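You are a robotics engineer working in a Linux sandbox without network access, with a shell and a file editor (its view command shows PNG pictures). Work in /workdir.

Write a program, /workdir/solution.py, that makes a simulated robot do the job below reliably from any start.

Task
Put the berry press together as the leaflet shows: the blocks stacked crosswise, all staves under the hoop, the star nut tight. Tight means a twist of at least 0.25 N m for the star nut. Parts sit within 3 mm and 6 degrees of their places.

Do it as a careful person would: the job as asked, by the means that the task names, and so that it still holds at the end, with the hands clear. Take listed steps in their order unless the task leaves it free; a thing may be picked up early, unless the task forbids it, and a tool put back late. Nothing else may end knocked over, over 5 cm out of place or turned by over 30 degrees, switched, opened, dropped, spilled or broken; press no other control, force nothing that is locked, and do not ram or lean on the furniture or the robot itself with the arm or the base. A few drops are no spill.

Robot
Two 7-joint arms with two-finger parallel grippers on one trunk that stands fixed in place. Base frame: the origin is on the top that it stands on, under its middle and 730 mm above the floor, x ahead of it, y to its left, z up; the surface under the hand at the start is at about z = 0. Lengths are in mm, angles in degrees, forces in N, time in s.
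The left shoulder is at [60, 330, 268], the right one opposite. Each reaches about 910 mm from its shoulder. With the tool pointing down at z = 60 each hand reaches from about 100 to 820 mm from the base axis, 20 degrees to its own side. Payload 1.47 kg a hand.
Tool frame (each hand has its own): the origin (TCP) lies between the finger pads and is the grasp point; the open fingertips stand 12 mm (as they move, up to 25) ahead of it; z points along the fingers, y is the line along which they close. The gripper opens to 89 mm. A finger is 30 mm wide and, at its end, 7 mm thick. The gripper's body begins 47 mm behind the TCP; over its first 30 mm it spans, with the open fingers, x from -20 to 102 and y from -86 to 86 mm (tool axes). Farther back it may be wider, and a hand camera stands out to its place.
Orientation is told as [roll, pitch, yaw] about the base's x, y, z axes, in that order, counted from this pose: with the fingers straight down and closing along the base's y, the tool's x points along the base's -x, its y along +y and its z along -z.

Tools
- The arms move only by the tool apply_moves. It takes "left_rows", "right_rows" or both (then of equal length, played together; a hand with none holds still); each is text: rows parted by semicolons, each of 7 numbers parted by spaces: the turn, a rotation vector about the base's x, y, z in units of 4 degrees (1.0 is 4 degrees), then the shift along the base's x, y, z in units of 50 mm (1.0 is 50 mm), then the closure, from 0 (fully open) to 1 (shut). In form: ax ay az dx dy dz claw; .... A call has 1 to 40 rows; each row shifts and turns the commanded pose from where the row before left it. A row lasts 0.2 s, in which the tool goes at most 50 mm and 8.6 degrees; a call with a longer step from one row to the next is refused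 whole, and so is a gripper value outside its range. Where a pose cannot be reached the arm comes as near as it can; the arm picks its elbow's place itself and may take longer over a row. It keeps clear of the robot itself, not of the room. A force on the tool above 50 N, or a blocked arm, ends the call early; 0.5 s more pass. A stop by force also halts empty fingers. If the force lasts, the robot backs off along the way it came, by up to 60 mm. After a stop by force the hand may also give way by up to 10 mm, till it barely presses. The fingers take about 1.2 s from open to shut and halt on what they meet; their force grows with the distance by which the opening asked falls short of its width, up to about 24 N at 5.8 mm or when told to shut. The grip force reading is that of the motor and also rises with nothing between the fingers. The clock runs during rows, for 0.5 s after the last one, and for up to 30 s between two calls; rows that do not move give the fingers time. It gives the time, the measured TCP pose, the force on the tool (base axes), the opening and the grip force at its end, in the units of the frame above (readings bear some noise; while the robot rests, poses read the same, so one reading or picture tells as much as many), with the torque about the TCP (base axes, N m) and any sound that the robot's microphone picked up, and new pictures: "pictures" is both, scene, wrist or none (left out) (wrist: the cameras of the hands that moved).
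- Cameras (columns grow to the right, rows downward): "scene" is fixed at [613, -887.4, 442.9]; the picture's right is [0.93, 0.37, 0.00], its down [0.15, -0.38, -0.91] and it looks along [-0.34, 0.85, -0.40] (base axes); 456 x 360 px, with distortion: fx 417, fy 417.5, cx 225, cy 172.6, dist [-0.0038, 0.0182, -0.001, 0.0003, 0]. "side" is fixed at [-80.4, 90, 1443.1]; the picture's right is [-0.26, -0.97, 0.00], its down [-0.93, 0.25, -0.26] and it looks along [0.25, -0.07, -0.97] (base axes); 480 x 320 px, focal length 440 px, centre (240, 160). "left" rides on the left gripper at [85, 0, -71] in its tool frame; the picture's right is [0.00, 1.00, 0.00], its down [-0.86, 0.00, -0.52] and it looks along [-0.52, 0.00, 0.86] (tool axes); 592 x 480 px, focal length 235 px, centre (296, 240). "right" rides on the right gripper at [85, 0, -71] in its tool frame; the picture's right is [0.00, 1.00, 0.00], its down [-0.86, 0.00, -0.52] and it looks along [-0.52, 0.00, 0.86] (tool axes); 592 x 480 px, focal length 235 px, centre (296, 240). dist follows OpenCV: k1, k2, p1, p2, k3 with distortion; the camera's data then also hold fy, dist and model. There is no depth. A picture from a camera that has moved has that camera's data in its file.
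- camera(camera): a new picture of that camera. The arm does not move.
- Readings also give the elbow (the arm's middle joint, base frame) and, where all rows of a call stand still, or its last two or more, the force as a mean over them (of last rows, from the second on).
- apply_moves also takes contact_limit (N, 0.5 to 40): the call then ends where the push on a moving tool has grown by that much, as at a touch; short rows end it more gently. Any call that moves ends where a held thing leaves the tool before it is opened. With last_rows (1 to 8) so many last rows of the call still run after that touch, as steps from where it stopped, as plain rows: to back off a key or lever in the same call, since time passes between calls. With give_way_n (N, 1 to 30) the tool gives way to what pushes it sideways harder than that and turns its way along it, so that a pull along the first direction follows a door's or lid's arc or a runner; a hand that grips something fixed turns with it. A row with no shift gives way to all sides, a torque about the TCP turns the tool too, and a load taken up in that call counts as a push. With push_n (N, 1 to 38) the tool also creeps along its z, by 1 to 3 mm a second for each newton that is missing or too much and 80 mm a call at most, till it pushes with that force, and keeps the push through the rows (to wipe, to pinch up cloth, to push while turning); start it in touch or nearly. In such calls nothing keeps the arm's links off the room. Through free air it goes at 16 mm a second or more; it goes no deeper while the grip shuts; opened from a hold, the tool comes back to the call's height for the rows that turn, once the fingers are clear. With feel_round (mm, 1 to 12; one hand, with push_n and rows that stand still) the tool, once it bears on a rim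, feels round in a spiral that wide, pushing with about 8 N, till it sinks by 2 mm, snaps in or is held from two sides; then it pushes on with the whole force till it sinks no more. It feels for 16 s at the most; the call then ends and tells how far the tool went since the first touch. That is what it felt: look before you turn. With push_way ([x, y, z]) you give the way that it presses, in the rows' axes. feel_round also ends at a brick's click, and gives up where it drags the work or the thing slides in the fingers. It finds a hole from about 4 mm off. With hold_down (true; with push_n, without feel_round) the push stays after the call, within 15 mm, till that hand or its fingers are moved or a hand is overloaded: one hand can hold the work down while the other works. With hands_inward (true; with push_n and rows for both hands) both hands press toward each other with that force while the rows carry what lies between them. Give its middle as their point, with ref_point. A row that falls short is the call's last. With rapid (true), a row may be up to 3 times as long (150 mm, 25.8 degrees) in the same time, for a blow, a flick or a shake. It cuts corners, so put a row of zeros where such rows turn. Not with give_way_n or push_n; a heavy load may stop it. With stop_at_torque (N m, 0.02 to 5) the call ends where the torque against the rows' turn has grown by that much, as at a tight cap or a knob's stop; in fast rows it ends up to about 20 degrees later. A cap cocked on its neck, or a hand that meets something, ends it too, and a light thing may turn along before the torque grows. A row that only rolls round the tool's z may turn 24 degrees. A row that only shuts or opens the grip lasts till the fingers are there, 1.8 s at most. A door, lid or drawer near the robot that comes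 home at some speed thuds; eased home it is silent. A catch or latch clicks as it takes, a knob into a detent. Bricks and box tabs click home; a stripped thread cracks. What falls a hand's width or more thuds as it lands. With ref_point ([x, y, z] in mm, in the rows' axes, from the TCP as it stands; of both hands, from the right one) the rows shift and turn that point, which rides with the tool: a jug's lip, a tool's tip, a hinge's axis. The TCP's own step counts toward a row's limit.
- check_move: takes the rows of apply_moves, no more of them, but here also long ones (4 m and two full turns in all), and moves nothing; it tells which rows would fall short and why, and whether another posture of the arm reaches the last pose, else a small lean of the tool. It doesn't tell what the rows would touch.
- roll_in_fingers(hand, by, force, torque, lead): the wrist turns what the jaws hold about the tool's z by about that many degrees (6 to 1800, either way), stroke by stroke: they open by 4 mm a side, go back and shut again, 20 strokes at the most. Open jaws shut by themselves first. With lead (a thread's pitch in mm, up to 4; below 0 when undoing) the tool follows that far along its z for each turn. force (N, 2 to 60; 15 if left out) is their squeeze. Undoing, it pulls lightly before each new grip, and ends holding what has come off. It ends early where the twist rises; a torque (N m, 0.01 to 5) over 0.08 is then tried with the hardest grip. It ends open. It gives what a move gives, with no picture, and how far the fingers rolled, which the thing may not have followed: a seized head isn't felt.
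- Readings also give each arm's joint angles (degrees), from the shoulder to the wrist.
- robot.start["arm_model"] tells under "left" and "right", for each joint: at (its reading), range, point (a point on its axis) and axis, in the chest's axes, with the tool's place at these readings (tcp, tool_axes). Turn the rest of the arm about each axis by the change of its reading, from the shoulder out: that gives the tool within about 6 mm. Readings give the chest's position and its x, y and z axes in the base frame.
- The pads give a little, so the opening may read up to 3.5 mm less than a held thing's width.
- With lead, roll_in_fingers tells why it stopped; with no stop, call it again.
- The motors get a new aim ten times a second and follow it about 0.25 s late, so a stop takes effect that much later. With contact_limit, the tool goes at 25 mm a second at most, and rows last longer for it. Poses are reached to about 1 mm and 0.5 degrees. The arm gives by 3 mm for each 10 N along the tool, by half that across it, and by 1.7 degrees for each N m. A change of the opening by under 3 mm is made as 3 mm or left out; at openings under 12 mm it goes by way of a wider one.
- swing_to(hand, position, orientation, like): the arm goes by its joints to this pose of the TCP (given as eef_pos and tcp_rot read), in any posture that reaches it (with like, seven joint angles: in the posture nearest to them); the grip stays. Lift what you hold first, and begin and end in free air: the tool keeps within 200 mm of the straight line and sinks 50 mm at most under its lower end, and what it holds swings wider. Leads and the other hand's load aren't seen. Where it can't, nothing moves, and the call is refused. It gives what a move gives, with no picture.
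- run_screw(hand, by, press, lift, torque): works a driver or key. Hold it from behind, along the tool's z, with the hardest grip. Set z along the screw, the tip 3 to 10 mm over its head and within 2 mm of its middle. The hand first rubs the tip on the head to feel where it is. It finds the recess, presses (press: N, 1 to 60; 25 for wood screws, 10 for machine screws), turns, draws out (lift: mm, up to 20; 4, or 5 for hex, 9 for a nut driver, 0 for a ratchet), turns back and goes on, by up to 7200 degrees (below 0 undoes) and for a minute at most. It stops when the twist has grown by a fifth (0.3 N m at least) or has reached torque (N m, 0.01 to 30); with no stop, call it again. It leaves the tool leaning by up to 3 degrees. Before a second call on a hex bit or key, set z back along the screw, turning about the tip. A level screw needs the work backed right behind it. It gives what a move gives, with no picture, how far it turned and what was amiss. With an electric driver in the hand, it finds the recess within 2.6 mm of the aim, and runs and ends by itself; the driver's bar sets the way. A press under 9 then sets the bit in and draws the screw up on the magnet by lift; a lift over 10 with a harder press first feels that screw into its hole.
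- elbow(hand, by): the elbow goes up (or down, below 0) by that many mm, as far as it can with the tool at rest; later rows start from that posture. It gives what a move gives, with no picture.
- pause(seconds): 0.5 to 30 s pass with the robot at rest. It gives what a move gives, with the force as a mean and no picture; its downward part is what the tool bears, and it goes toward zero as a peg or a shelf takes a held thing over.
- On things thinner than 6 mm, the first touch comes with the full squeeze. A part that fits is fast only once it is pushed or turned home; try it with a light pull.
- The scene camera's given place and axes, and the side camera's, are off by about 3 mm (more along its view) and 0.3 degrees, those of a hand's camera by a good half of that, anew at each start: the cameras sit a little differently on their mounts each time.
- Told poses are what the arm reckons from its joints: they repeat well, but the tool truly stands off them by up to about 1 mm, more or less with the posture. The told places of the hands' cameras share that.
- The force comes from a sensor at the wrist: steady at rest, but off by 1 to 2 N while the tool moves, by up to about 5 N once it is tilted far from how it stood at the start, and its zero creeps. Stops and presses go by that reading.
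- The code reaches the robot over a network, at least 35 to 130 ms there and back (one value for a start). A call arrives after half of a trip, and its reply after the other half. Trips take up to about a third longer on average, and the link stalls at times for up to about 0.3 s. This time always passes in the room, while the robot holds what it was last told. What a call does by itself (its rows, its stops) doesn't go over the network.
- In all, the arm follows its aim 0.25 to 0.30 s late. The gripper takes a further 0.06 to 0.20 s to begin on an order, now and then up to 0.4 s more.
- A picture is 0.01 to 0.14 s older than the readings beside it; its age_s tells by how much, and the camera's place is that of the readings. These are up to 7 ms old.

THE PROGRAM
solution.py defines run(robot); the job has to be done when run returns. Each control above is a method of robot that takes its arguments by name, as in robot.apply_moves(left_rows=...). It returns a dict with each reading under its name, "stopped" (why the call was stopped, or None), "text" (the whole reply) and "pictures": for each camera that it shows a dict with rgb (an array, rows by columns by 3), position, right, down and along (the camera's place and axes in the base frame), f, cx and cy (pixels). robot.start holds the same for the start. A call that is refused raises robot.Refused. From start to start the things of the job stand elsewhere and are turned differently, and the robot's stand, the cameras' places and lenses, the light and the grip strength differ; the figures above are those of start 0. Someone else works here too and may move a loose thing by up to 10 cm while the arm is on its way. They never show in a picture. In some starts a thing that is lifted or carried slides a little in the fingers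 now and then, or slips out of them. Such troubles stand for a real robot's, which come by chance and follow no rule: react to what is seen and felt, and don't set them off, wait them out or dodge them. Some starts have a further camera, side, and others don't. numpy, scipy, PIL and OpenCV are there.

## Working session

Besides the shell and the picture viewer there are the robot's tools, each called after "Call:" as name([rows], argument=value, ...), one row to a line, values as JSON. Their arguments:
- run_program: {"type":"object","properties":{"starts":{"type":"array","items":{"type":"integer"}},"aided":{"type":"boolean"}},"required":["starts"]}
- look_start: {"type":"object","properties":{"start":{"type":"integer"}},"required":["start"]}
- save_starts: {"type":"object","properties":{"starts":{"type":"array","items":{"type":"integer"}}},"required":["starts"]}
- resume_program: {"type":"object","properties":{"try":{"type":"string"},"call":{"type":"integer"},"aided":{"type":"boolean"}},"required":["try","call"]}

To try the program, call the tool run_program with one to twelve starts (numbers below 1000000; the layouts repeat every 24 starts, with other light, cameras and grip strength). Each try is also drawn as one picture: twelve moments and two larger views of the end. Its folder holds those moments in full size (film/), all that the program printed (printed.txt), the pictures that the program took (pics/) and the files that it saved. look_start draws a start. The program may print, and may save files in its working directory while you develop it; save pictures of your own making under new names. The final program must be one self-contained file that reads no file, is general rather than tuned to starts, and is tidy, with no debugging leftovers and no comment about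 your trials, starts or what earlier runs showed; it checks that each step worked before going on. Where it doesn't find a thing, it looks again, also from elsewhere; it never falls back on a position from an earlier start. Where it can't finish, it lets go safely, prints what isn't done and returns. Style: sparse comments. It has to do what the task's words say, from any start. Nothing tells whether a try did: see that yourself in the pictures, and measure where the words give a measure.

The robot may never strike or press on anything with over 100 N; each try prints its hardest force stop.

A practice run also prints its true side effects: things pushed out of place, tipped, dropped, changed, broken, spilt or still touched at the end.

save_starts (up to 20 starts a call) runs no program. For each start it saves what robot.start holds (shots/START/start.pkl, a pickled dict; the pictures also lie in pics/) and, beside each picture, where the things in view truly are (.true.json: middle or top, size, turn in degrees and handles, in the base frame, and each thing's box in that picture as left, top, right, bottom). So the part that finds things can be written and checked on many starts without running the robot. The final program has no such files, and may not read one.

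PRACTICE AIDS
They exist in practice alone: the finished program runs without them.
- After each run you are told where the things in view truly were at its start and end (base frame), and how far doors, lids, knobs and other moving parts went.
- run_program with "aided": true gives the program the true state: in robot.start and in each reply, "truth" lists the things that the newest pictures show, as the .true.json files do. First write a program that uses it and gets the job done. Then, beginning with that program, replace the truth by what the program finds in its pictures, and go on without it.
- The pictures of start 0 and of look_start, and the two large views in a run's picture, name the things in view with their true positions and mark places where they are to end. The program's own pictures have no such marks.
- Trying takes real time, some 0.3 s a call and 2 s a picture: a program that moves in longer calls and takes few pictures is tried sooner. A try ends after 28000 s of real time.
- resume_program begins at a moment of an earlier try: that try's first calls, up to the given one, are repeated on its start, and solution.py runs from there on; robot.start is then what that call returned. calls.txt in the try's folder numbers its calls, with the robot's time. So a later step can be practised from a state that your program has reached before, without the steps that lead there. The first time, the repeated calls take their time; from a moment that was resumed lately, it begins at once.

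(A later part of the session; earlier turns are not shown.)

```bash
cd /workdir && ./brief 052_start109 | head -90
```

```text
== 052_start109
 102   117  255 SURVEY  ['(-1.6 0.2 0.6 -0.0 0.2 -1.1)', '(1.5 -0.7 4.4 1.9 -1.8 0.5)'] missing []
 158   259  372 TROUBLE the left hand did not get through
 159   260  372 FIND ([array([426.34, 417.54, 121.54])],) 0
 233   314  419 AUDIT 5
 357   425  531 SURVEY  ['(-1.6 0.2 0.6 -0.0 0.2 -1.1)', '(1.5 -0.7 4.4 1.9 -1.8 0.5)'] missing [('half plate', 1)]
 357   425  531 PLAN failed half plates could not make out or take hold of: a part
 357   425  531 TROUBLE could not make out or take hold of: a part
 357   425  531 FIND ([],) 1
 446   508  599 AUDIT 5
 446   508  604      half plate (313.9 -26.5 53.1) y89.0 t6.4 sc0.52 LOOSE  
 446   508  604 SURVEY  ['(-1.6 0.2 0.6 -0.0 0.2 -1.1)', '(1.5 -0.7 4.4 1.9 -1.8 0.5)'] missing []
 446   508  612 PLAN failed half plates could not make out or take hold of: half plate
 446   508  612 TROUBLE could not make out or take hold of: half plate
 446   508  612 FIND ([array([313.89, -26.53,  53.11])],) 2
 511   592  680 AUDIT 5
 511   592  681      half plate (313.9 -26.9 53.1) y88.9 t6.4 sc0.51 LOOSE  
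 511   592  681 SURVEY  ['(-1.6 0.2 0.6 -0.0 0.2 -1.1)', '(1.5 -0.7 4.4 1.9 -1.8 0.5)'] missing []
 511   592  689 PLAN failed half plates could not make out or take hold of: half plate
 511   592  689 TROUBLE could not make out or take hold of: half plate
 511   592  689 FIND ([array([313.87, -26.87,  53.06])],) 0
 582   654  743 AUDIT 5
 582   654  744      half plate (313.8 -26.7 53.0) y88.7 t6.4 sc0.50 LOOSE  
 582   654  744 SURVEY  ['(-1.6 0.2 0.6 -0.0 0.2 -1.1)', '(1.5 -0.7 4.4 1.9 -1.8 0.5)'] missing []
 582   654  757 PLAN failed half plates could not make out or take hold of: half plate
 582   654  757 TROUBLE could not make out or take hold of: half plate
 582   654  757 FIND ([array([313.84, -26.72,  52.98])],) 1
 671   725  822 AUDIT 5
 671   725  823 SURVEY  ['(-1.6 0.2 0.6 -0.0 0.2 -1.1)', '(1.5 -0.7 4.4 1.9 -1.8 0.5)'] missing []
 693   771  876 PLAN lower blocks 4.0s block (194.4 -259.0 20.9) y21.9 t0.0 sc0.77L left ASIDE to (275.4 164.5 21.0) gap 8.6 30.0 cost 5.0 0.0 2.2 w 22 op 44 34 tilt 15 15
 750   864  986 AUDIT 4
 750   864  986      block (332.9 -3.3 69.4) y0.9 t0.1 sc0.49L LOOSE  
 750   864  986   CHECK block (332.9 -3.3 69.4) y0.9 t0.1 sc0.49L NOT SEATED (6.3 0.8)  
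 756   874  998 TROUBLE could not make out or take hold of: block
 756   874  998 FIND ([array([332.94,  -3.27,  69.39])],) 0
 813   914 1053   GONE ['block (332.9 -3.3 69.4) y-179.1 t0.1 sc0.30L']
 828   936 1079 AUDIT 5
 828   936 1081      block (333.9 -3.8 66.4) y0.8 t156.2 sc0.70 LOOSE  
 828   936 1081 SURVEY  ['(-1.6 0.2 0.6 -0.0 0.2 -1.1)', '(1.5 -0.7 4.4 1.9 -1.8 0.5)'] missing []
 828   936 1082 PLAN failed lower blocks could not make out or take hold of: block
 828   936 1082 TROUBLE could not make out or take hold of: block
 828   936 1082 FIND ([array([333.95,  -3.83,  66.39])],) 1
 917  1000 1153 AUDIT 5
 917  1000 1153      block (334.1 -3.9 66.4) y0.8 t156.4 sc0.71 LOOSE  
 917  1000 1153 SURVEY  ['(-1.6 0.2 0.6 -0.0 0.2 -1.1)', '(1.5 -0.7 4.4 1.9 -1.8 0.5)'] missing []
 917  1000 1153 PLAN failed lower blocks could not make out or take hold of: block
 917  1000 1153 TROUBLE could not make out or take hold of: block
 917  1000 1153 FIND ([array([334.06,  -3.94,  66.42])],) 2
 982  1074 1229 AUDIT 5
 982  1074 1229      block (334.3 -4.0 66.3) y0.7 t156.3 sc0.69 LOOSE  
 982  1074 1229 SURVEY  ['(-1.6 0.2 0.6 -0.0 0.2 -1.1)', '(1.5 -0.7 4.4 1.9 -1.8 0.5)'] missing []
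 982  1074 1229 PLAN failed lower blocks could not make out or take hold of: block
 982  1074 1229 TROUBLE could not make out or take hold of: block
 982  1074 1229 FIND ([array([334.25,  -4.05,  66.3 ])],) 0
1053  1128 1288 AUDIT 5
1053  1128 1289      block (333.9 -3.8 66.5) y0.8 t156.3 sc0.72 LOOSE  
1053  1128 1289 SURVEY  ['(-1.6 0.2 0.6 -0.0 0.2 -1.1)', '(1.5 -0.7 4.4 1.9 -1.8 0.5)'] missing []
1053  1128 1289 PLAN failed lower blocks could not make out or take hold of: block
1053  1128 1289 TROUBLE could not make out or take hold of: block
1053  1128 1289 FIND ([array([333.88,  -3.8 ,  66.46])],) 1
1142  1190 1348 AUDIT 5
1142  1190 1349      block (334.0 -3.8 66.5) y0.6 t156.2 sc0.71 LOOSE  
1142  1190 1349 SURVEY  ['(-1.6 0.2 0.6 -0.0 0.2 -1.1)', '(1.5 -0.7 4.4 1.9 -1.8 0.5)'] missing []
1142  1190 1349 PLAN failed lower blocks could not make out or take hold of: block
1142  1190 1349 TROUBLE could not make out or take hold of: block
1142  1190 1349 FIND ([array([334.  ,  -3.84,  66.45])],) 2
1207  1261 1407 AUDIT 5
1207  1261 1407      block (334.2 -4.0 66.2) y0.7 t156.2 sc0.70 LOOSE  
1207  1261 1407 SURVEY  ['(-1.6 0.2 0.6 -0.0 0.2 -1.1)', '(1.5 -0.7 4.4 1.9 -1.8 0.5)'] missing []
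1207  1261 1407 PLAN failed lower blocks could not make out or take hold of: block
1207  1261 1407 TROUBLE could not make out or take hold of: block
1207  1261 1407 FIND ([array([334.23,  -4.02,  66.24])],) 0
1278  1318 1455 AUDIT 5
1278  1318 1456      block (334.0 -3.7 66.3) y0.7 t156.2 sc0.72 LOOSE  
1278  1318 1456 SURVEY  ['(-1.6 0.2 0.6 -0.0 0.2 -1.1)', '(1.5 -0.7 4.4 1.9 -1.8 0.5)'] missing []
1278  1318 1456 PLAN failed lower blocks could not make out or take hold of: block
1278  1318 1456 TROUBLE could not make out or take hold of: block
1278  1318 1456 FIND ([array([334.05,  -3.73,  66.29])],) 1
1367  1378 1514 AUDIT 5
1367  1378 1515      block (334.0 -3.8 66.4) y0.7 t156.2 sc0.71 LOOSE  
1367  1378 1515 SURVEY  ['(-1.6 0.2 0.6 -0.0 0.2 -1.1)', '(1.5 -0.7 4.4 1.9 -1.8 0.5)'] missing []
1367  1378 1515 PLAN failed lower blocks could not make out or take hold of: block
1367  1378 1515 TROUBLE could not make out or take hold of: block
1367  1378 1515 FIND ([array([334.04,  -3.8 ,  66.42])],) 2
1432  1450 1586 AUDIT 5
1432  1450 1586      block (334.2 -4.0 66.2) y0.6 t156.2 sc0.71 LOOSE  
1432  1450 1586 SURVEY  ['(-1.6 0.2 0.6 -0.0 0.2 -1.1)', '(1.5 -0.7 4.4 1.9 -1.8 0.5)'] missing []
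1432  1450 1587 PLAN failed lower blocks could not make out or take hold of: block
1432  1450 1587 TROUBLE could not make out or take hold of: block
1432  1450 1587 FIND ([array([334.17,  -4.05,  66.22])],) 0
```

```bash
cd /workdir && ./brief 052_start112 | head -70; cat lg
```

```text
== 052_start112
 109   136  280 SURVEY  ['(0.5 1.7 -0.4 1.1 -2.9 -1.7)', '(0.4 0.2 0.9 0.8 1.4 -0.3)'] missing []
 219   372  496 PLAN upper blocks 4.8s block (157.3 -33.8 10.9) y85.3 t90.0 sc0.81L left ASIDE to (225.1 94.8 19.2) gap 5.8 25.6 cost 7.7 2.0 1.4 w 26 op 48 38 tilt 0 0
 243   414  534 PLAN upper blocks 1.7s block (224.6 95.8 19.2) y-64.1 t90.0 sc0.58L left ASIDE to (225.1 94.8 21.2) gap 24.0 15.8 cost 4.3 1.5 13.9 w 74 op 89.0 86 tilt 30 60
 287   487  608 PLAN upper blocks 4.6s block (193.3 292.7 21.0) y-156.8 t0.0 sc0.78L left ASIDE to (225.2 294.8 21.3) gap 15.0 27.7 cost 7.2 1.8 5.3 w 22 op 44 34 tilt 30 30
 482   817 1018 AUDIT 5
 535   917 1149    SOUND ['thud']
 535   917 1149 TROUBLE the right arm was stopped on its way
 536   918 1150    SOUND ['thud']
 536   918 1150 FIND ([array([ 418.99, -447.14,  341.73])],) 0
 609   983 1228 AUDIT 5
 733  1108 1383 SURVEY  ['(0.5 1.7 -0.4 1.1 -2.9 -1.7)', '(0.4 0.2 0.9 0.8 1.4 -0.3)'] missing [('stave', 1)]
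 817  1288 1572 PLAN failed staves could not make out or take hold of: a part
 817  1288 1572 TROUBLE could not make out or take hold of: a part
 817  1288 1572 FIND ([],) 0
 889  1354 1639 AUDIT 5
1013  1474 1786 SURVEY  ['(0.5 1.7 -0.4 1.1 -2.9 -1.7)', '(0.4 0.2 0.9 0.8 1.4 -0.3)'] missing [('stave', 1)]
1013  1474 1786 PLAN failed staves could not make out or take hold of: a part
1013  1474 1786 TROUBLE could not make out or take hold of: a part
1013  1474 1786 FIND ([],) 1
1087  1552 1848 SURVEY  ['(0.5 1.7 -0.4 1.1 -2.9 -1.7)', '(0.4 0.2 0.9 0.8 1.4 -0.3)'] missing []
1096  1577 1861 TROUBLE could not make out or take hold of: stave
1096  1577 1861 FIND ([array([ 470.36, -263.84,   43.98])],) 2
1149  1636 1903 SURVEY  ['(0.5 1.7 -0.4 1.1 -2.9 -1.7)', '(0.4 0.2 0.9 0.8 1.4 -0.3)'] missing []
1155  1652 1911 TROUBLE could not make out or take hold of: stave
1155  1652 1911 FIND ([array([ 467.73, -263.7 ,   43.29])],) 0
1229  1716 1958 AUDIT 5
1353  1838 2074 SURVEY  ['(0.5 1.7 -0.4 1.1 -2.9 -1.7)', '(0.4 0.2 0.9 0.8 1.4 -0.3)'] missing [('stave', 1)]
1353  1838 2074 PLAN failed staves could not make out or take hold of: a part
1353  1838 2074 TROUBLE could not make out or take hold of: a part
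1353  1838 2074 FIND ([],) 1
1442  1928 2137 AUDIT 5
1548  2036 2244 SURVEY  ['(0.5 1.7 -0.4 1.1 -2.9 -1.7)', '(0.4 0.2 0.9 0.8 1.4 -0.3)'] missing [('stave', 1)]
1548  2036 2244 PLAN failed staves could not make out or take hold of: a part
1548  2036 2244 TROUBLE could not make out or take hold of: a part
1548  2036 2244 FIND ([],) 2
1598  2109 2294 SURVEY  ['(0.5 1.7 -0.4 1.1 -2.9 -1.7)', '(0.4 0.2 0.9 0.8 1.4 -0.3)'] missing []
1607  2131 2309 TROUBLE could not make out or take hold of: stave
1607  2131 2309 FIND ([array([ 470.58, -263.42,   38.42])],) 0
1681  2192 2364 AUDIT 5
1805  2317 2494 SURVEY  ['(0.5 1.7 -0.4 1.1 -2.9 -1.7)', '(0.4 0.2 0.9 0.8 1.4 -0.3)'] missing [('stave', 1)]
1805  2317 2494 PLAN failed staves could not make out or take hold of: a part
1805  2317 2494 TROUBLE could not make out or take hold of: a part
1805  2317 2494 FIND ([],) 1
1894  2414 2560 AUDIT 5
2000  2524 2669 SURVEY  ['(0.5 1.7 -0.4 1.1 -2.9 -1.7)', '(0.4 0.2 0.9 0.8 1.4 -0.3)'] missing [('stave', 1)]
2000  2524 2669 PLAN failed staves could not make out or take hold of: a part
2000  2524 2669 TROUBLE could not make out or take hold of: a part
2000  2524 2669 FIND ([],) 2
2065  2620 2735 AUDIT 5
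2195  2718 2840 SURVEY  ['(0.5 1.7 -0.4 1.1 -2.9 -1.7)', '(0.4 0.2 0.9 0.8 1.4 -0.3)'] missing [('stave', 1)]
2195  2718 2840 PLAN failed staves could not make out or take hold of: a part
2195  2718 2840 TROUBLE could not make out or take hold of: a part
2195  2718 2840 FIND ([],) 0
2266  2795 2891 AUDIT 5
2391  2919 3009 SURVEY  ['(0.5 1.7 -0.4 1.1 -2.9 -1.7)', '(0.4 0.2 0.9 0.8 1.4 -0.3)'] missing [('stave', 1)]
2391  2919 3009 PLAN failed staves could not make out or take hold of: a part
2391  2919 3009 TROUBLE could not make out or take hold of: a part
2391  2919 3009 FIND ([],) 1
2480  3012 3074 AUDIT 5
2586  3121 3181 SURVEY  ['(0.5 1.7 -0.4 1.1 -2.9 -1.7)', '(0.4 0.2 0.9 0.8 1.4 -0.3)'] missing [('stave', 1)]
2586  3121 3181 PLAN failed staves could not make out or take hold of: a part
2586  3121 3181 TROUBLE could not make out or take hold of: a part
2586  3121 3181 FIND ([],) 2
2636  3195 3228 SURVEY  ['(0.5 1.7 -0.4 1.1 -2.9 -1.7)', '(0.4 0.2 0.9 0.8 1.4 -0.3)'] missing []
2645  3215 3239 TROUBLE could not make out or take hold of: stave
2645  3215 3239 FIND ([array([ 470.61, -252.76,   37.75])],) 0
2719  3278 3286 AUDIT 5
2843  3396 3407 SURVEY  ['(0.5 1.7 -0.4 1.1 -2.9 -1.7)', '(0.4 0.2 0.9 0.8 1.4 -0.3)'] missing [('stave', 1)]
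2843  3396 3407 PLAN failed staves could not make out or take hold of: a part
#!/bin/bash
# lg run from to [all]
f=runs/$1/log.txt
if [ -n "$4" ]; then awk -v a=$2 -v b=$3 '$1>=a && $1<=b' $f | cut -c1-200; else awk -v a=${2:-0} -v b=${3:-99999} '$1>=a && $1<=b' $f | grep -v '^.\{15\}       \.' | grep -v "press moved\|CHECK [lr][ei][fg]" | cut -c1-200; fi
```

```bash
cd /workdir && ./lg 052_start109 102 160 all | tail -50; echo; ./lg 052_start112 515 537 all; sed -n 535,545p runs/052_start112/calls.txt | cut -c1-300
```

```text
 116   173  292    press moved (-0.2 1.6 0.0) 0.11 (340.2 -23.4 8.1 0.0 -0.0 0.1)
 117   175  294       . apply l (345.6 -13.7 173.3) (0.0 30.0 60.2) F (0.3 0.4 -1.0) op 19.2 j7 -107 
 118   175  294    load strainer (339.8 -23.5 149.8) y60.2 t0.2 sc0.54L in hand (0.1 0.0 0.1) (-0.0 0.0 -0.0) 
 118   175  294    press moved (0.0 -0.1 0.0) 0.02 (340.3 -23.4 8.0 -0.0 -0.0 0.1)
 119   184  303       . apply l (346.0 -14.1 121.4) (0.0 30.0 60.3) F (0.4 0.3 -0.8) op 19.2 j7 -113 
 120   193  312       . apply l (346.1 -14.1 69.8) (-0.1 30.0 60.2) F (0.2 0.2 0.5) op 19.2 j7 -121 
 121   194  316       . apply l (346.1 -13.9 69.7) (-0.1 30.1 60.2) F (0.5 0.2 0.3) op 19.2 j7 -121 stopped in row 3 (left hand): TOUCH
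 121   194  316   LOWER  calls 3 height 0.6 side (0.0 0.0)
 122   195  318       . apply l (346.1 -13.9 69.7) (0.0 30.1 60.2) F (0.4 0.6 0.1) op 32.8 j7 -121 
 123   197  319       . apply l (345.8 -13.3 120.2) (-0.1 30.1 60.3) F (0.3 0.5 0.3) op 33.3 j7 -114 
 124   197  319    refine strainer (339.8 -24.1 45.7) y60.1 t0.0 sc0.61L moved (-0.4 -0.3 -0.0) 0.0  True
 124   197  319    press moved (-0.1 -0.1 0.0) 0.01 (340.2 -23.5 7.9 -0.0 -0.1 0.1)
 124   197  319   CHECK strainer (339.8 -24.1 45.7) y60.1 t0.0 sc0.61L seated (0.7 0.0)  
 124   197  320 PLAN half plates 0.2s half plate (300.0 292.7 15.8) y-94.0 t0.0 sc0.78L right final to (340.2 -23.5 49.9) gap 30.0 3.0 cost 4.4 0.0 8.2 w 48.3 op 70.3 60.3 tilt 0 0
 126   198  321       . apply l (346.0 -13.5 196.6) (-0.1 30.0 60.3) F (0.3 0.4 -0.2) op 32.8 j7 -104 
 127   203  323       . swing l (269.7 470.2 349.8) (0.1 0.1 -79.9) F (-0.2 0.0 0.3) op 32.8 j7 66 
 128   204  324       . apply r (270.0 -470.1 349.7) (0.2 -0.1 80.0) F (0.0 0.1 0.1) op 69.9 j7 66 
 129   208  326       . swing r (302.2 320.4 200.9) (0.0 -0.1 -93.9) F (0.0 0.0 0.1) op 69.9 j7 -16 
 132   214  330       . apply r (301.6 320.6 91.6) (0.0 -0.1 -93.9) F (-0.1 0.2 0.3) op 69.9 j7 -16 
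 133   214  330    refine half plate (301.1 293.6 15.8) y-93.8 t0.0 sc0.63L moved (1.1 0.8 -0.1) 0.2  
 134   217  332       . apply r (301.7 321.6 40.8) (0.0 -0.1 -93.9) F (-0.5 0.2 0.2) op 69.9 j7 -16 
 135   219  336       . apply r (301.7 321.5 40.9) (0.0 -0.1 -93.9) F (-0.6 -0.3 0.6) op 47.3 j7 -16 
 136   222  339       . apply r (301.6 321.7 200.7) (0.0 -0.1 -93.9) F (0.0 0.2 -0.3) op 47.3 j7 -16 
 137   225  342       . swing r (364.8 4.0 200.9) (0.1 0.1 -89.8) F (0.3 0.1 -0.3) op 47.3 j7 -43 
 139   225  342    load half plate (366.7 -23.6 175.4) y-89.3 t0.2 sc0.53L in hand (0.2 0.9 0.2) (0.0 0.0 -0.4) 
 139   225  343    press moved (1.3 -1.3 0.0) 0.14 (341.4 -24.8 7.8 0.0 -0.1 -0.0)
 140   230  347       . apply r (365.3 2.5 96.3) (0.0 0.0 -90.3) F (-0.2 0.2 0.0) op 47.3 j7 -42 
 141   230  347    load half plate (366.9 -25.0 70.3) y-89.7 t0.2 sc0.51L in hand (0.1 0.1 0.5) (0.0 0.1 -0.1) 
 141   230  347    press moved (-0.2 -0.3 0.0) 0.07 (341.3 -25.1 7.7 -0.0 -0.1 -0.1)
 142   230  348       . apply r (365.2 2.7 95.9) (0.1 -0.4 -90.8) F (-0.3 0.2 -0.3) op 47.3 j7 -41 
 143   235  353       . apply r (365.9 3.4 75.4) (0.1 -0.4 -90.8) F (-0.3 0.0 0.9) op 47.3 j7 -41 stopped in row 19 (right hand): TOUCH
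 143   235  353   LOWER  calls 1 height 2.3 side (0.0 0.0)
 144   236  355       . apply r (365.0 2.8 75.1) (0.1 -0.4 -90.8) F (-0.1 -0.1 0.4) op 60.1 j7 -41 
 145   238  356       . apply r (365.7 2.8 125.1) (0.1 -0.4 -90.8) F (-0.1 0.1 0.0) op 60.1 j7 -41 
 146   238  356    refine half plate (366.6 -26.4 47.4) y-91.8 t0.2 sc0.57L moved (-0.7 -1.4 -0.0) 1.7  True
 146   238  356    press moved (-0.2 -0.1 0.0) 0.07 (341.1 -25.2 7.8 -0.0 -0.1 -0.0)
 146   238  356   CHECK half plate (366.6 -26.4 47.4) y-91.8 t0.2 sc0.57L seated (1.3 1.7)  
 146   238  356 PLAN half plates 0.2s half plate (426.6 405.9 13.0) y-179.8 t13.1 sc0.74 left final to (341.1 -25.2 49.9) gap 15.7 3.0 cost 5.8 0.0 9.6 w 48.3 op 70.3 60.3 tilt 13 0
 148   239  357       . apply r (365.2 2.6 193.1) (0.2 -0.4 -90.8) F (-0.2 -0.1 0.1) op 60.1 j7 -41 
 149   242  359       . swing r (269.6 -469.8 350.4) (-0.1 -0.1 80.0) F (-0.1 0.2 0.3) op 60.1 j7 66 
 150   244  360       . apply l (270.1 470.0 349.7) (0.1 0.1 -80.0) F (-0.2 0.2 0.3) op 69.9 j7 66 
 151   246  361       . swing l (398.2 423.9 205.3) (-13.2 -0.1 0.4) F (0.2 1.0 0.2) op 69.9 j7 151 
 154   252  364       . apply l (398.2 423.2 85.8) (-13.2 -0.1 0.3) F (-0.2 1.0 0.5) op 69.9 j7 145 
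 155   252  365    refine half plate (426.9 406.0 12.9) y-179.8 t13.1 sc0.65 moved (0.2 0.1 -0.1) 0.2  
 156   255  366       . apply l (399.2 412.6 37.0) (-13.1 -0.1 0.3) F (0.2 0.5 0.0) op 69.9 j7 142 
 157   257  369       . apply l (399.1 412.5 36.8) (-13.1 -0.2 0.3) F (0.3 0.9 0.3) op 47.3 j7 142 
 158   259  372       . apply l (398.5 423.8 145.3) (-13.0 0.1 0.4) F (-0.2 0.6 0.2) op 21.3 j7 149 stopped in row 9 (left hand): the held thing left the tool
 158   259  372 TROUBLE the left hand did not get through
 159   260  372       . apply l (398.7 423.8 145.6) (-13.1 0.1 0.3) F (0.0 1.0 0.3) op 0.0 j7 149 
 159   260  372 FIND ([array([426.34, 417.54, 121.54])],) 0

 515   879 1102       . apply l (365.2 105.3 270.5) (0.1 -0.1 179.6) F (0.0 -0.2 -0.1) op 12.0 j7 35 
 516   881 1105       . swing l (405.0 -74.8 271.6) (0.2 0.1 89.8) F (0.2 -0.4 0.6) op 12.0 j7 -41 
 518   881 1106    load stave (404.6 -75.4 218.9) y89.5 t0.1 sc0.56L in hand (0.2 0.2 0.3) (-0.0 -0.0 0.1) 
 518   881 1106    press moved (-2.3 -0.2 0.0) 0.01 (338.8 -75.2 8.2 0.1 0.1 -0.1)
 519   886 1112       . apply l (403.4 -75.2 160.6) (0.2 0.1 90.3) F (0.2 -0.5 0.3) op 12.0 j7 -40 
 520   886 1113    load stave (403.1 -75.9 107.7) y90.1 t0.1 sc0.44L in hand (0.1 -0.1 0.2) (0.0 0.0 -0.1) 
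 520   886 1113    press moved (-0.1 -0.1 0.0) 0.10 (338.7 -75.3 8.0 0.1 0.1 0.0)
 521   891 1123       . apply l (403.2 -75.1 138.2) (0.2 0.0 90.4) F (-0.2 -0.3 0.8) op 12.0 j7 -40 stopped in row 20 (left hand): TOUCH
 521   891 1123   LOWER  calls 1 height -0.7 side (0.0 0.0)
 522   892 1126       . apply l (403.3 -75.1 138.2) (0.2 0.0 90.4) F (0.2 -0.4 0.3) op 24.0 j7 -40 
 523   894 1127       . apply l (403.5 -74.8 188.0) (0.2 0.1 90.4) F (0.1 -0.2 0.5) op 24.0 j7 -40 
 524   894 1128    refine stave (402.8 -75.4 86.0) y92.1 t0.2 sc0.47L moved (-0.1 0.3 0.0) 2.1  True
 524   894 1128    press moved (0.1 -0.1 0.0) 0.00 (338.8 -75.4 8.2 0.1 0.1 0.1)
 524   894 1128   CHECK stave (402.8 -75.4 86.0) y92.1 t0.2 sc0.47L seated (0.2 2.1)  
 524   894 1128 PLAN staves 0.3s stave (579.4 -331.4 15.3) y20.3 t90.0 sc0.71L right ASIDE to (365.1 104.8 58.1) gap 30.0 30.0 cost 4.0 3.0 7.8 w 12 op 34 24 tilt 29 60
 525   898 1131       . swing l (269.6 470.1 350.4) (0.0 0.1 -79.7) F (0.0 -0.3 0.5) op 24.0 j7 67 
 526   899 1132       . apply r (270.4 -469.8 350.5) (0.3 0.0 79.8) F (0.1 -0.4 0.3) op 34.4 j7 67 
 527   902 1134       . swing r (602.0 -332.9 202.1) (-0.3 -30.0 176.0) F (0.0 -0.5 0.4) op 34.4 j7 4 
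 530   907 1139       . apply r (601.7 -332.8 83.5) (-0.3 -29.9 175.8) F (0.1 -0.6 0.4) op 34.4 j7 3 
 531   907 1140    refine stave (580.9 -331.6 15.3) y-178.8 t90.0 sc0.68L moved (1.5 -0.2 -0.0) 0.1  
 532   911 1142       . apply r (603.9 -333.8 32.9) (-0.3 -29.9 175.8) F (0.1 -0.5 0.3) op 34.4 j7 3 
 533   912 1143       . apply r (603.6 -333.4 33.3) (-0.3 -29.9 175.8) F (0.0 -0.4 0.9) op 12.0 j7 3 
 534   915 1146       . apply r (603.6 -333.4 201.0) (0.0 -30.2 175.6) F (0.0 -0.6 -0.5) op 12.0 j7 4 
 535   917 1149       . swing r (424.2 -467.0 370.4) (-0.7 -11.6 119.7) F (-2.1 -5.1 7.9) op 0.0 j7 36 stopped (right hand): the held thing left the tool
 535   917 1149    SOUND ['thud']
 535   917 1149 TROUBLE the right arm was stopped on its way
 536   918 1150       . apply r (427.1 -461.2 365.8) (-0.2 -12.3 120.3) F (0.1 -0.3 0.3) op 0.0 j7 36 
 536   918 1150    SOUND ['thud']
 536   918 1150 FIND ([array([ 418.99, -447.14,  341.73])],) 0
 537   920 1152       . swing r (269.7 -470.2 350.2) (-0.2 -0.1 79.9) F (-0.1 -0.6 0.1) op 0.0 j7 66 
535 917.1 s swing_to
536 917.9 s apply_moves
537 919.5 s swing_to
538 919.5 s check_move
539 922.3 s apply_moves
540 924.1 s apply_moves
541 924.2 s camera
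542 924.3 s check_move
543 925.7 s apply_moves
544 925.8 s camera
545 925.9 s check_move
```

View /workdir/runs/052_start109/film.png

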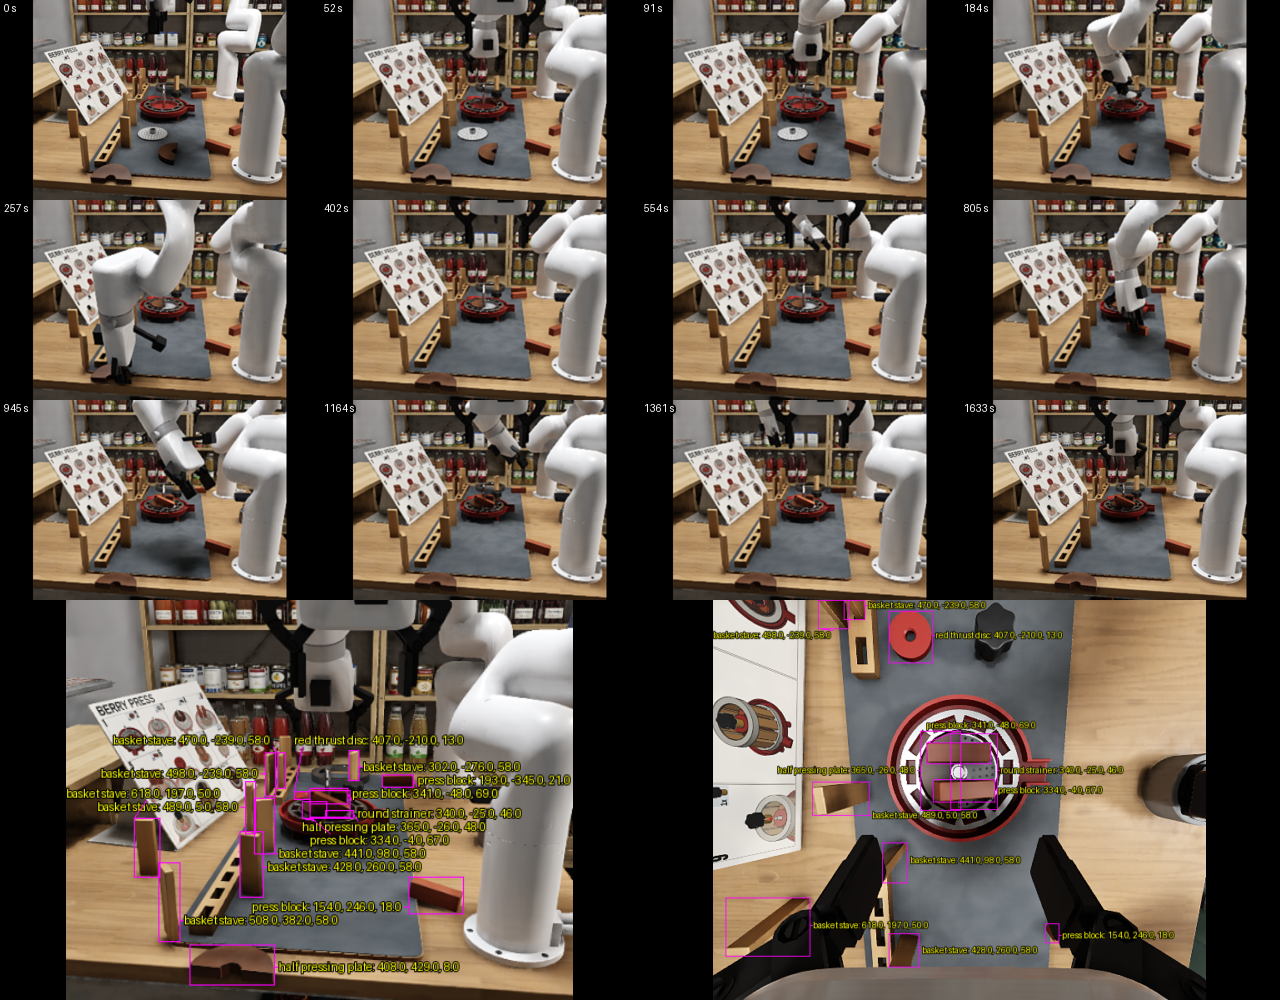

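```bash
cd /workdir && cat src/d_vision.py
```

```text
# ---------------------------------------------------------------- vision

BINS = 12
NOISE = 4.0


class Mount:
    """How a hand camera sits, against the place that is told for it."""

    SPREAD = vec(1.5, 1.5, 2.5, 0.2, 0.2, 0.2)

    def __init__(self):
        self.error, self.white = np.zeros(6), np.ones(3)

    @property
    def pose(self):
        return Pose(self.error[:3], from_rotvec(self.error[3:]))


class View:
    def __init__(self, picture, mount, tool, opening):
        self.told = Pose(picture['position'], np.c_[picture['right'], picture['down'], picture['along']])
        self.f, self.centre = picture['f'], vec(picture['cx'], picture['cy']) - 0.5
        self.mount, self.tool = mount, tool
        self.rgb = np.ascontiguousarray(picture['rgb'])
        self.free = np.pad(np.ones(np.subtract(self.rgb.shape[:2], 10), bool), 5)
        self.mask(*tool(hand_corners(opening)[:10]))

    @property
    def pose(self):
        return self.told @ self.mount.pose

    def project(self, points):
        p = self.pose.local(points)
        return self.centre + self.f * p[..., :2] / np.maximum(p[..., 2:], 1)

    def shows(self, points):
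        u, v = np.clip(self.project(points).round(), 0, vec(*self.free.shape[::-1]) - 1).astype(int).T
        return self.free[v, u] & (norm(self.pose.t - points) < 600)

    def colours(self, points):
        u, v = self.project(points).round().astype(int).T
        return self.image[v, u].astype(float)

    def rays(self, pixels):
        return np.c_[(pixels - self.centre) / self.f, np.ones(len(pixels))] @ self.pose.R.T

    def mask(self, *bodies):
        """Leaves out what these convex bodies hide."""
        covered = np.zeros(self.free.shape, np.uint8)
        for points in bodies:
            cv2.fillConvexPoly(covered, cv2.convexHull(self.project(points).round().astype(np.int32)), 1)
        self.free &= cv2.dilate(covered, np.ones((5, 5), np.uint8)) == 0

    def image(self):
        return cv2.GaussianBlur(self.rgb, (7, 7), 0.6)

    def edges(self):
        """For each direction, how much an edge is at or near each pixel, at half the picture's size."""
        image = cv2.GaussianBlur(self.rgb.astype(np.float32), (0, 0), 0.82)
        gx, gy = (cv2.Scharr(image, cv2.CV_32F, k, 1 - k, scale=1 / 32) for k in (1, 0))
        products = gx * gx, gy * gy, gx * gy
        xx, yy, xy = (cv2.GaussianBlur(v[..., 0] + v[..., 1] + v[..., 2], (0, 0), 0.6) for v in products)
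        across, power = np.arctan2(2 * xy, xx - yy) / 2, np.hypot(2 * xy, xx - yy)
        v, u = np.indices(power.shape, np.float32)
        du, dv = np.cos(across), np.sin(across)
        ridge = power / (power + NOISE ** 2)
        for side in (-1, 1):
            ridge *= power >= cv2.remap(power, u + side * du, v + side * dv, cv2.INTER_LINEAR)
        ridge, across = (255 * ridge).astype(np.uint8), (np.degrees(across) % 180).astype(np.uint8)
        maps = []
        for k in range(BINS):
            agreement = 255 * np.sin(np.radians(np.arange(256) + 0.5) - k * np.pi / BINS) ** 16
            thin = cv2.multiply(ridge, cv2.LUT(across, agreement.astype(np.uint8)), scale=1 / 255)
            for share in (0.95, 0.7, 0.5):
                thin = np.maximum(thin, cv2.convertScaleAbs(cv2.dilate(thin, np.ones((3, 3), np.uint8)), alpha=share))
            maps.append(cv2.resize(thin, None, fx=0.5, fy=0.5, interpolation=cv2.INTER_AREA))
        return np.array(maps)

    def segments(self):
        """Straight edges, each as the rays through its two ends."""
        found = [cv2.createLineSegmentDetector(quant=1.2).detect(self.rgb[..., k].copy())[0] for k in (0, 1)]
        ends = np.concatenate([f.reshape(-1, 2, 2) for f in found if f is not None] + [np.empty((0, 2, 2))])
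        u, v = ends.mean(1).astype(int).T
        ends = ends[(norm(ends[:, 0] - ends[:, 1]) > 18) & self.free[v, u]]
        twin = np.triu(np.abs(ends[:, None] - ends).max((2, 3)) < 2.5, 1).any(0)
        return self.rays(ends[~twin].reshape(-1, 2)).reshape(-1, 2, 3)


def support(views, points, tangents, faces=None, smooth=None):
    """Edge evidence for these edge elements, summed over the views, and the number of views that show each."""
    total, seen = np.zeros((2, len(points)), np.float32)
    points, tangents = points.astype(np.float32), tangents.astype(np.float32)
    for view in views:
        camera = view.pose
        R, ray = camera.R.astype(np.float32), points - camera.t.astype(np.float32)
        x, y, z = (ray @ R).T
        z = np.maximum(z, 1)
        u, v = x / z * view.f + np.float32(view.centre[0] + 0.5), y / z * view.f + np.float32(view.centre[1] + 0.5)
        rows, columns = view.free.shape
        i = np.flatnonzero((u > 0) & (u < columns) & (v > 0) & (v < rows) & (z < 520))
        i = i[view.free[v[i].astype(int), u[i].astype(int)]]
        if faces is not None:
            first, second = np.einsum('nkj,nj->kn', faces[i], ray[i]) < 0
            i = i[np.where(smooth[i], first ^ second, first | second)]
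        a, b, c = (tangents[i] @ R).T
        direction = np.arctan2(b - y[i] / z[i] * c, a - x[i] / z[i] * c)
        bins = np.rint(direction * (BINS / np.pi)).astype(int) % BINS
        total[i] += view.edges[bins, v[i].astype(int) // 2, u[i].astype(int) // 2]
        seen[i] += 1
    return total / 255, seen


def rough_scores(views, shape, t, R, stride=1):
    pick = slice(None, None, stride)
    scores = []
    for k in range(0, len(t), 2000):
        back = R[k:k + 2000].transpose(0, 2, 1).astype(np.float32)
        points, tangents = shape.points[pick] @ back + t[k:k + 2000, None], shape.tangents[pick] @ back
        faces = shape.faces[pick].reshape(-1, 3).astype(np.float32) @ back
        smooth = np.tile(shape.smooth[pick], len(back))
        total, seen = support(views, points.reshape(-1, 3), tangents.reshape(-1, 3), faces.reshape(-1, 2, 3), smooth)
        size = points.shape[1]
        scores.append(total.reshape(-1, size).sum(1) / (seen.reshape(-1, size).sum(1) + size / 4))
    return np.concatenate(scores) if scores else np.empty(0)


def hidden(eyes, points, things):
    """Which of the points the things hide from the eye that goes with each."""
    result = np.zeros(len(points), bool)
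    for thing in things:
        start, way = thing.pose.local(points), (eyes - points) @ thing.pose.R
        way = np.where(np.abs(way) < 1e-6, 1e-6, way)
        for middle, half in thing.shape.solids:
            a, b = (middle - half - start) / way, (middle + half - start) / way
            near, far = np.minimum(a, b).max(1), np.maximum(a, b).min(1)
            result |= (near < far) & (far > 0.01) & (near < 1)
    return result


def around(thing, others):
    return [o for o in others if o is not thing and norm(o.pose.t - thing.pose.t) < 220 + o.shape.radius]


class Match:
    """A thing's edge points that the views should show, and the picture edges found next to them."""

    def __init__(self, thing, views, others=()):
        self.thing, self.views = thing, views
        shape, pose = thing.shape, thing.pose
        points, faces = pose(shape.points), shape.faces @ pose.R.T
        self.cameras = [view.pose for view in views]
        chosen = [np.empty((0, 2), int)]
        for k, (view, camera) in enumerate(zip(views, self.cameras)):
            facing = np.einsum('nkj,nj->nk', faces, unit(camera.t - points))
            ok = view.shows(points) & np.where(shape.smooth, facing.prod(1) < 0, facing.max(1) > 0.05)
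            ok &= np.abs(np.sum(unit(camera.t - points) * (shape.tangents @ pose.R.T), 1)) < 0.96
            chosen.append(np.c_[np.full(ok.sum(), k), np.flatnonzero(ok)])
        self.view, self.index = np.concatenate(chosen).T
        eyes = np.reshape([camera.t for camera in self.cameras], (-1, 3))
        clear = ~hidden(eyes[self.view], points[self.index], around(thing, others) + [thing] * (shape is NUT))
        self.view, self.index = self.view[clear], self.index[clear]

    def measure(self, span):
        """Seeks the edges up to span pixels off; sets their offsets, weights and pull on the points."""
        shape, pose = self.thing.shape, self.thing.pose
        R = np.array([camera.R for camera in self.cameras])[self.view]
        f = vec(*(view.f for view in self.views))[self.view, None]
        self.points = pose(shape.points[self.index])
        self.local = p = np.einsum('nj,njk->nk', self.points - np.array([c.t for c in self.cameras])[self.view], R)
        t = np.einsum('nj,njk->nk', shape.tangents[self.index] @ pose.R.T, R)
        xy = p[:, :2] / p[:, 2:]
        along = unit(t[:, :2] - xy * t[:, 2:])
        across = along[:, ::-1] * (-1, 1)
        self.local_pull = np.c_[across, -np.sum(across * xy, 1)] * f / p[:, 2:]
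        self.pull = np.einsum('njk,nk->nj', R, self.local_pull)
        steps = np.arange(-int(2 * span) - 4, int(2 * span) + 5) / 2
        spots = f * xy + np.array([view.centre for view in self.views])[self.view]
        grid = spots[:, None, None] + vec(-1.5, 0, 1.5)[:, None, None] * along[:, None, None]
        grid = (grid + steps[:, None] * across[:, None, None]).astype(np.float32)
        patch = np.empty((len(p), 3, len(steps), 3), np.float32)
        for k in np.unique(self.view):
            mine = self.view == k
            strip = cv2.remap(self.views[k].image, grid[mine].reshape(mine.sum(), -1, 2), None, cv2.INTER_LINEAR)
            patch[mine] = strip.reshape(mine.sum(), 3, -1, 3)
        profile = patch.mean(1)
        slope = np.sum(((profile[:, 3:] - profile[:, :-3]) / 1.5) ** 2, 2)
        drift = np.sum(((patch[:, 2] - patch[:, 0]) / 3) ** 2, 2)[:, 2:-3]
        before, peak, after = slope[:, :-2], slope[:, 1:-1], slope[:, 2:]
        offsets = steps[2:-3] + 0.25 + 0.25 * np.clip((after - before) / (2 * peak - before - after + 1e-6), -1, 1)
        quality = peak / (peak + 4 * drift + NOISE ** 2) * ((peak >= before) & (peak > after))
        liking = quality * (peak + 1) ** 0.1 / (1 + (offsets / (0.6 * span)) ** 2)
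        best = np.arange(len(p)), liking.argmax(1)
        self.offset, self.quality = offsets[best], quality[best]
        self.weight = self.quality / (1 + (self.offset / (0.4 * span)) ** 2) ** (1 if span > 2.5 else 2)
        self.closeness = (quality / (1 + (offsets / 1.1) ** 4)).max(1)
        return self

    def jacobian(self):
        return np.c_[self.pull, np.radians(np.cross(self.points - self.thing.pose.t, self.pull))]

    @property
    def score(self):
        return self.closeness.sum() / (len(self.closeness) + 15)

    def score_across(self, axis):
        """The score of those edges that a shift across this axis would move."""
        weights = 1 - (unit(self.pull) @ axis) ** 2
        return weights @ self.closeness / (weights.sum() + 1)

    @property
    def coverage(self):
        return len(self.index) / np.sum(~self.thing.shape.smooth)


ANY = vec(20, 20, 20, 20, 20, 20)
LEVEL = vec(20, 20, 5, 0.01, 0.01, 20)
SLIDING = vec(3, 3, 0.01, 0.01, 0.01, 1)
EDGE_SPREAD = 1.0


def fit(thing, views, others=(), spread=ANY, spans=(6, 6, 4, 4, 3, 2, 2), axes=np.eye(3)):
    """Moves the thing onto its edges, as far as the spread (mm and degrees about the axes) lets it."""
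    origin, frame = thing.pose, np.kron(np.eye(2), axes)
    prior = frame @ np.diag(spread ** -2.0) @ frame.T
    for k, span in enumerate(spans):
        if k % 3 == 0:
            match = Match(thing, views, others)
        if len(match.index) < 10:
            break
        J, weight = match.measure(span).jacobian(), match.weight / EDGE_SPREAD ** 2
        moved = np.r_[thing.pose.t - origin.t, rotvec(thing.pose.R @ origin.R.T)]
        step = np.linalg.solve(J.T * weight @ J + prior + 0.02 * np.eye(6), J.T * weight @ match.offset - prior @ moved)
        thing.pose = Pose(thing.pose.t + step[:3], from_rotvec(step[3:]) @ thing.pose.R)
    return rate(thing, views, others)


def rate(thing, views, others=()):
    match = Match(thing, views, others)
    thing.score = match.measure(2).score * tint(thing, views, others) if len(match.index) else 0.0
    return match


def tint(thing, views, others):
    """How well the thing's inside has its colour in the pictures."""
    if thing.shape.colour is None:
        return 1.0
    points, eyes, places, colours = thing.pose(thing.shape.core[::7]), [], [], []
    for view in views:
        shown = points[view.shows(points)]
        eyes.append(np.broadcast_to(view.pose.t, shown.shape))
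        places.append(shown)
        colours.append(view.colours(shown) / view.mount.white)
    open_to_view = ~hidden(np.concatenate(eyes), np.concatenate(places), around(thing, others))
    return min(1.0, thing.shape.colour(*np.concatenate(colours)[open_to_view].T))


def calibrate(things, views, others, spreads):
    """Fits the things and the cameras' mounts together."""
    mounts = list({id(view.mount): view.mount for view in views}.values())
    owner = np.array([mounts.index(view.mount) for view in views])
    prior = np.concatenate([Mount.SPREAD] * len(mounts) + spreads) ** -2.0
    for span in (5, 4, 3, 3, 2, 2, 2):
        H, g = np.diag(prior), np.zeros(len(prior))
        g[:6 * len(mounts)] = -prior[:6 * len(mounts)] * np.concatenate([m.error for m in mounts])
        for k, thing in enumerate(things, len(mounts)):
            match = Match(thing, views, others)
            if not len(match.index):
                continue
            J = np.zeros((len(match.index), len(prior)))
            J[:, 6 * k:6 * k + 6] = match.measure(span).jacobian()
            camera = -np.c_[match.local_pull, np.radians(np.cross(match.local, match.local_pull))]
            for m in range(len(mounts)):
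                J[:, 6 * m:6 * m + 6] = camera * (owner[match.view] == m)[:, None]
            H += J.T * match.weight @ J
            g += J.T * match.weight @ match.offset
        steps = np.linalg.solve(H, g).reshape(-1, 6)
        for mount, step in zip(mounts, steps):
            mount.error += step
        for thing, step in zip(things, steps[len(mounts):]):
            thing.pose = Pose(thing.pose.t + step[:3], from_rotvec(step[3:]) @ thing.pose.R)


def balance(views, mat):
    """Takes the grey mat as each camera's white."""
    points = mat.pose(vec(*itertools.product(range(-140, 141, 20), range(-400, 401, 20), [MAT])))
    for mount in {view.mount for view in views}:
        colours = np.vstack([view.colours(points[view.shows(points)]) for view in views if view.mount is mount]) + 1
        shares = colours / colours.mean(1, keepdims=True)
        mount.white = np.median(shares[np.ptp(shares, axis=1) < 0.35], 0)
```

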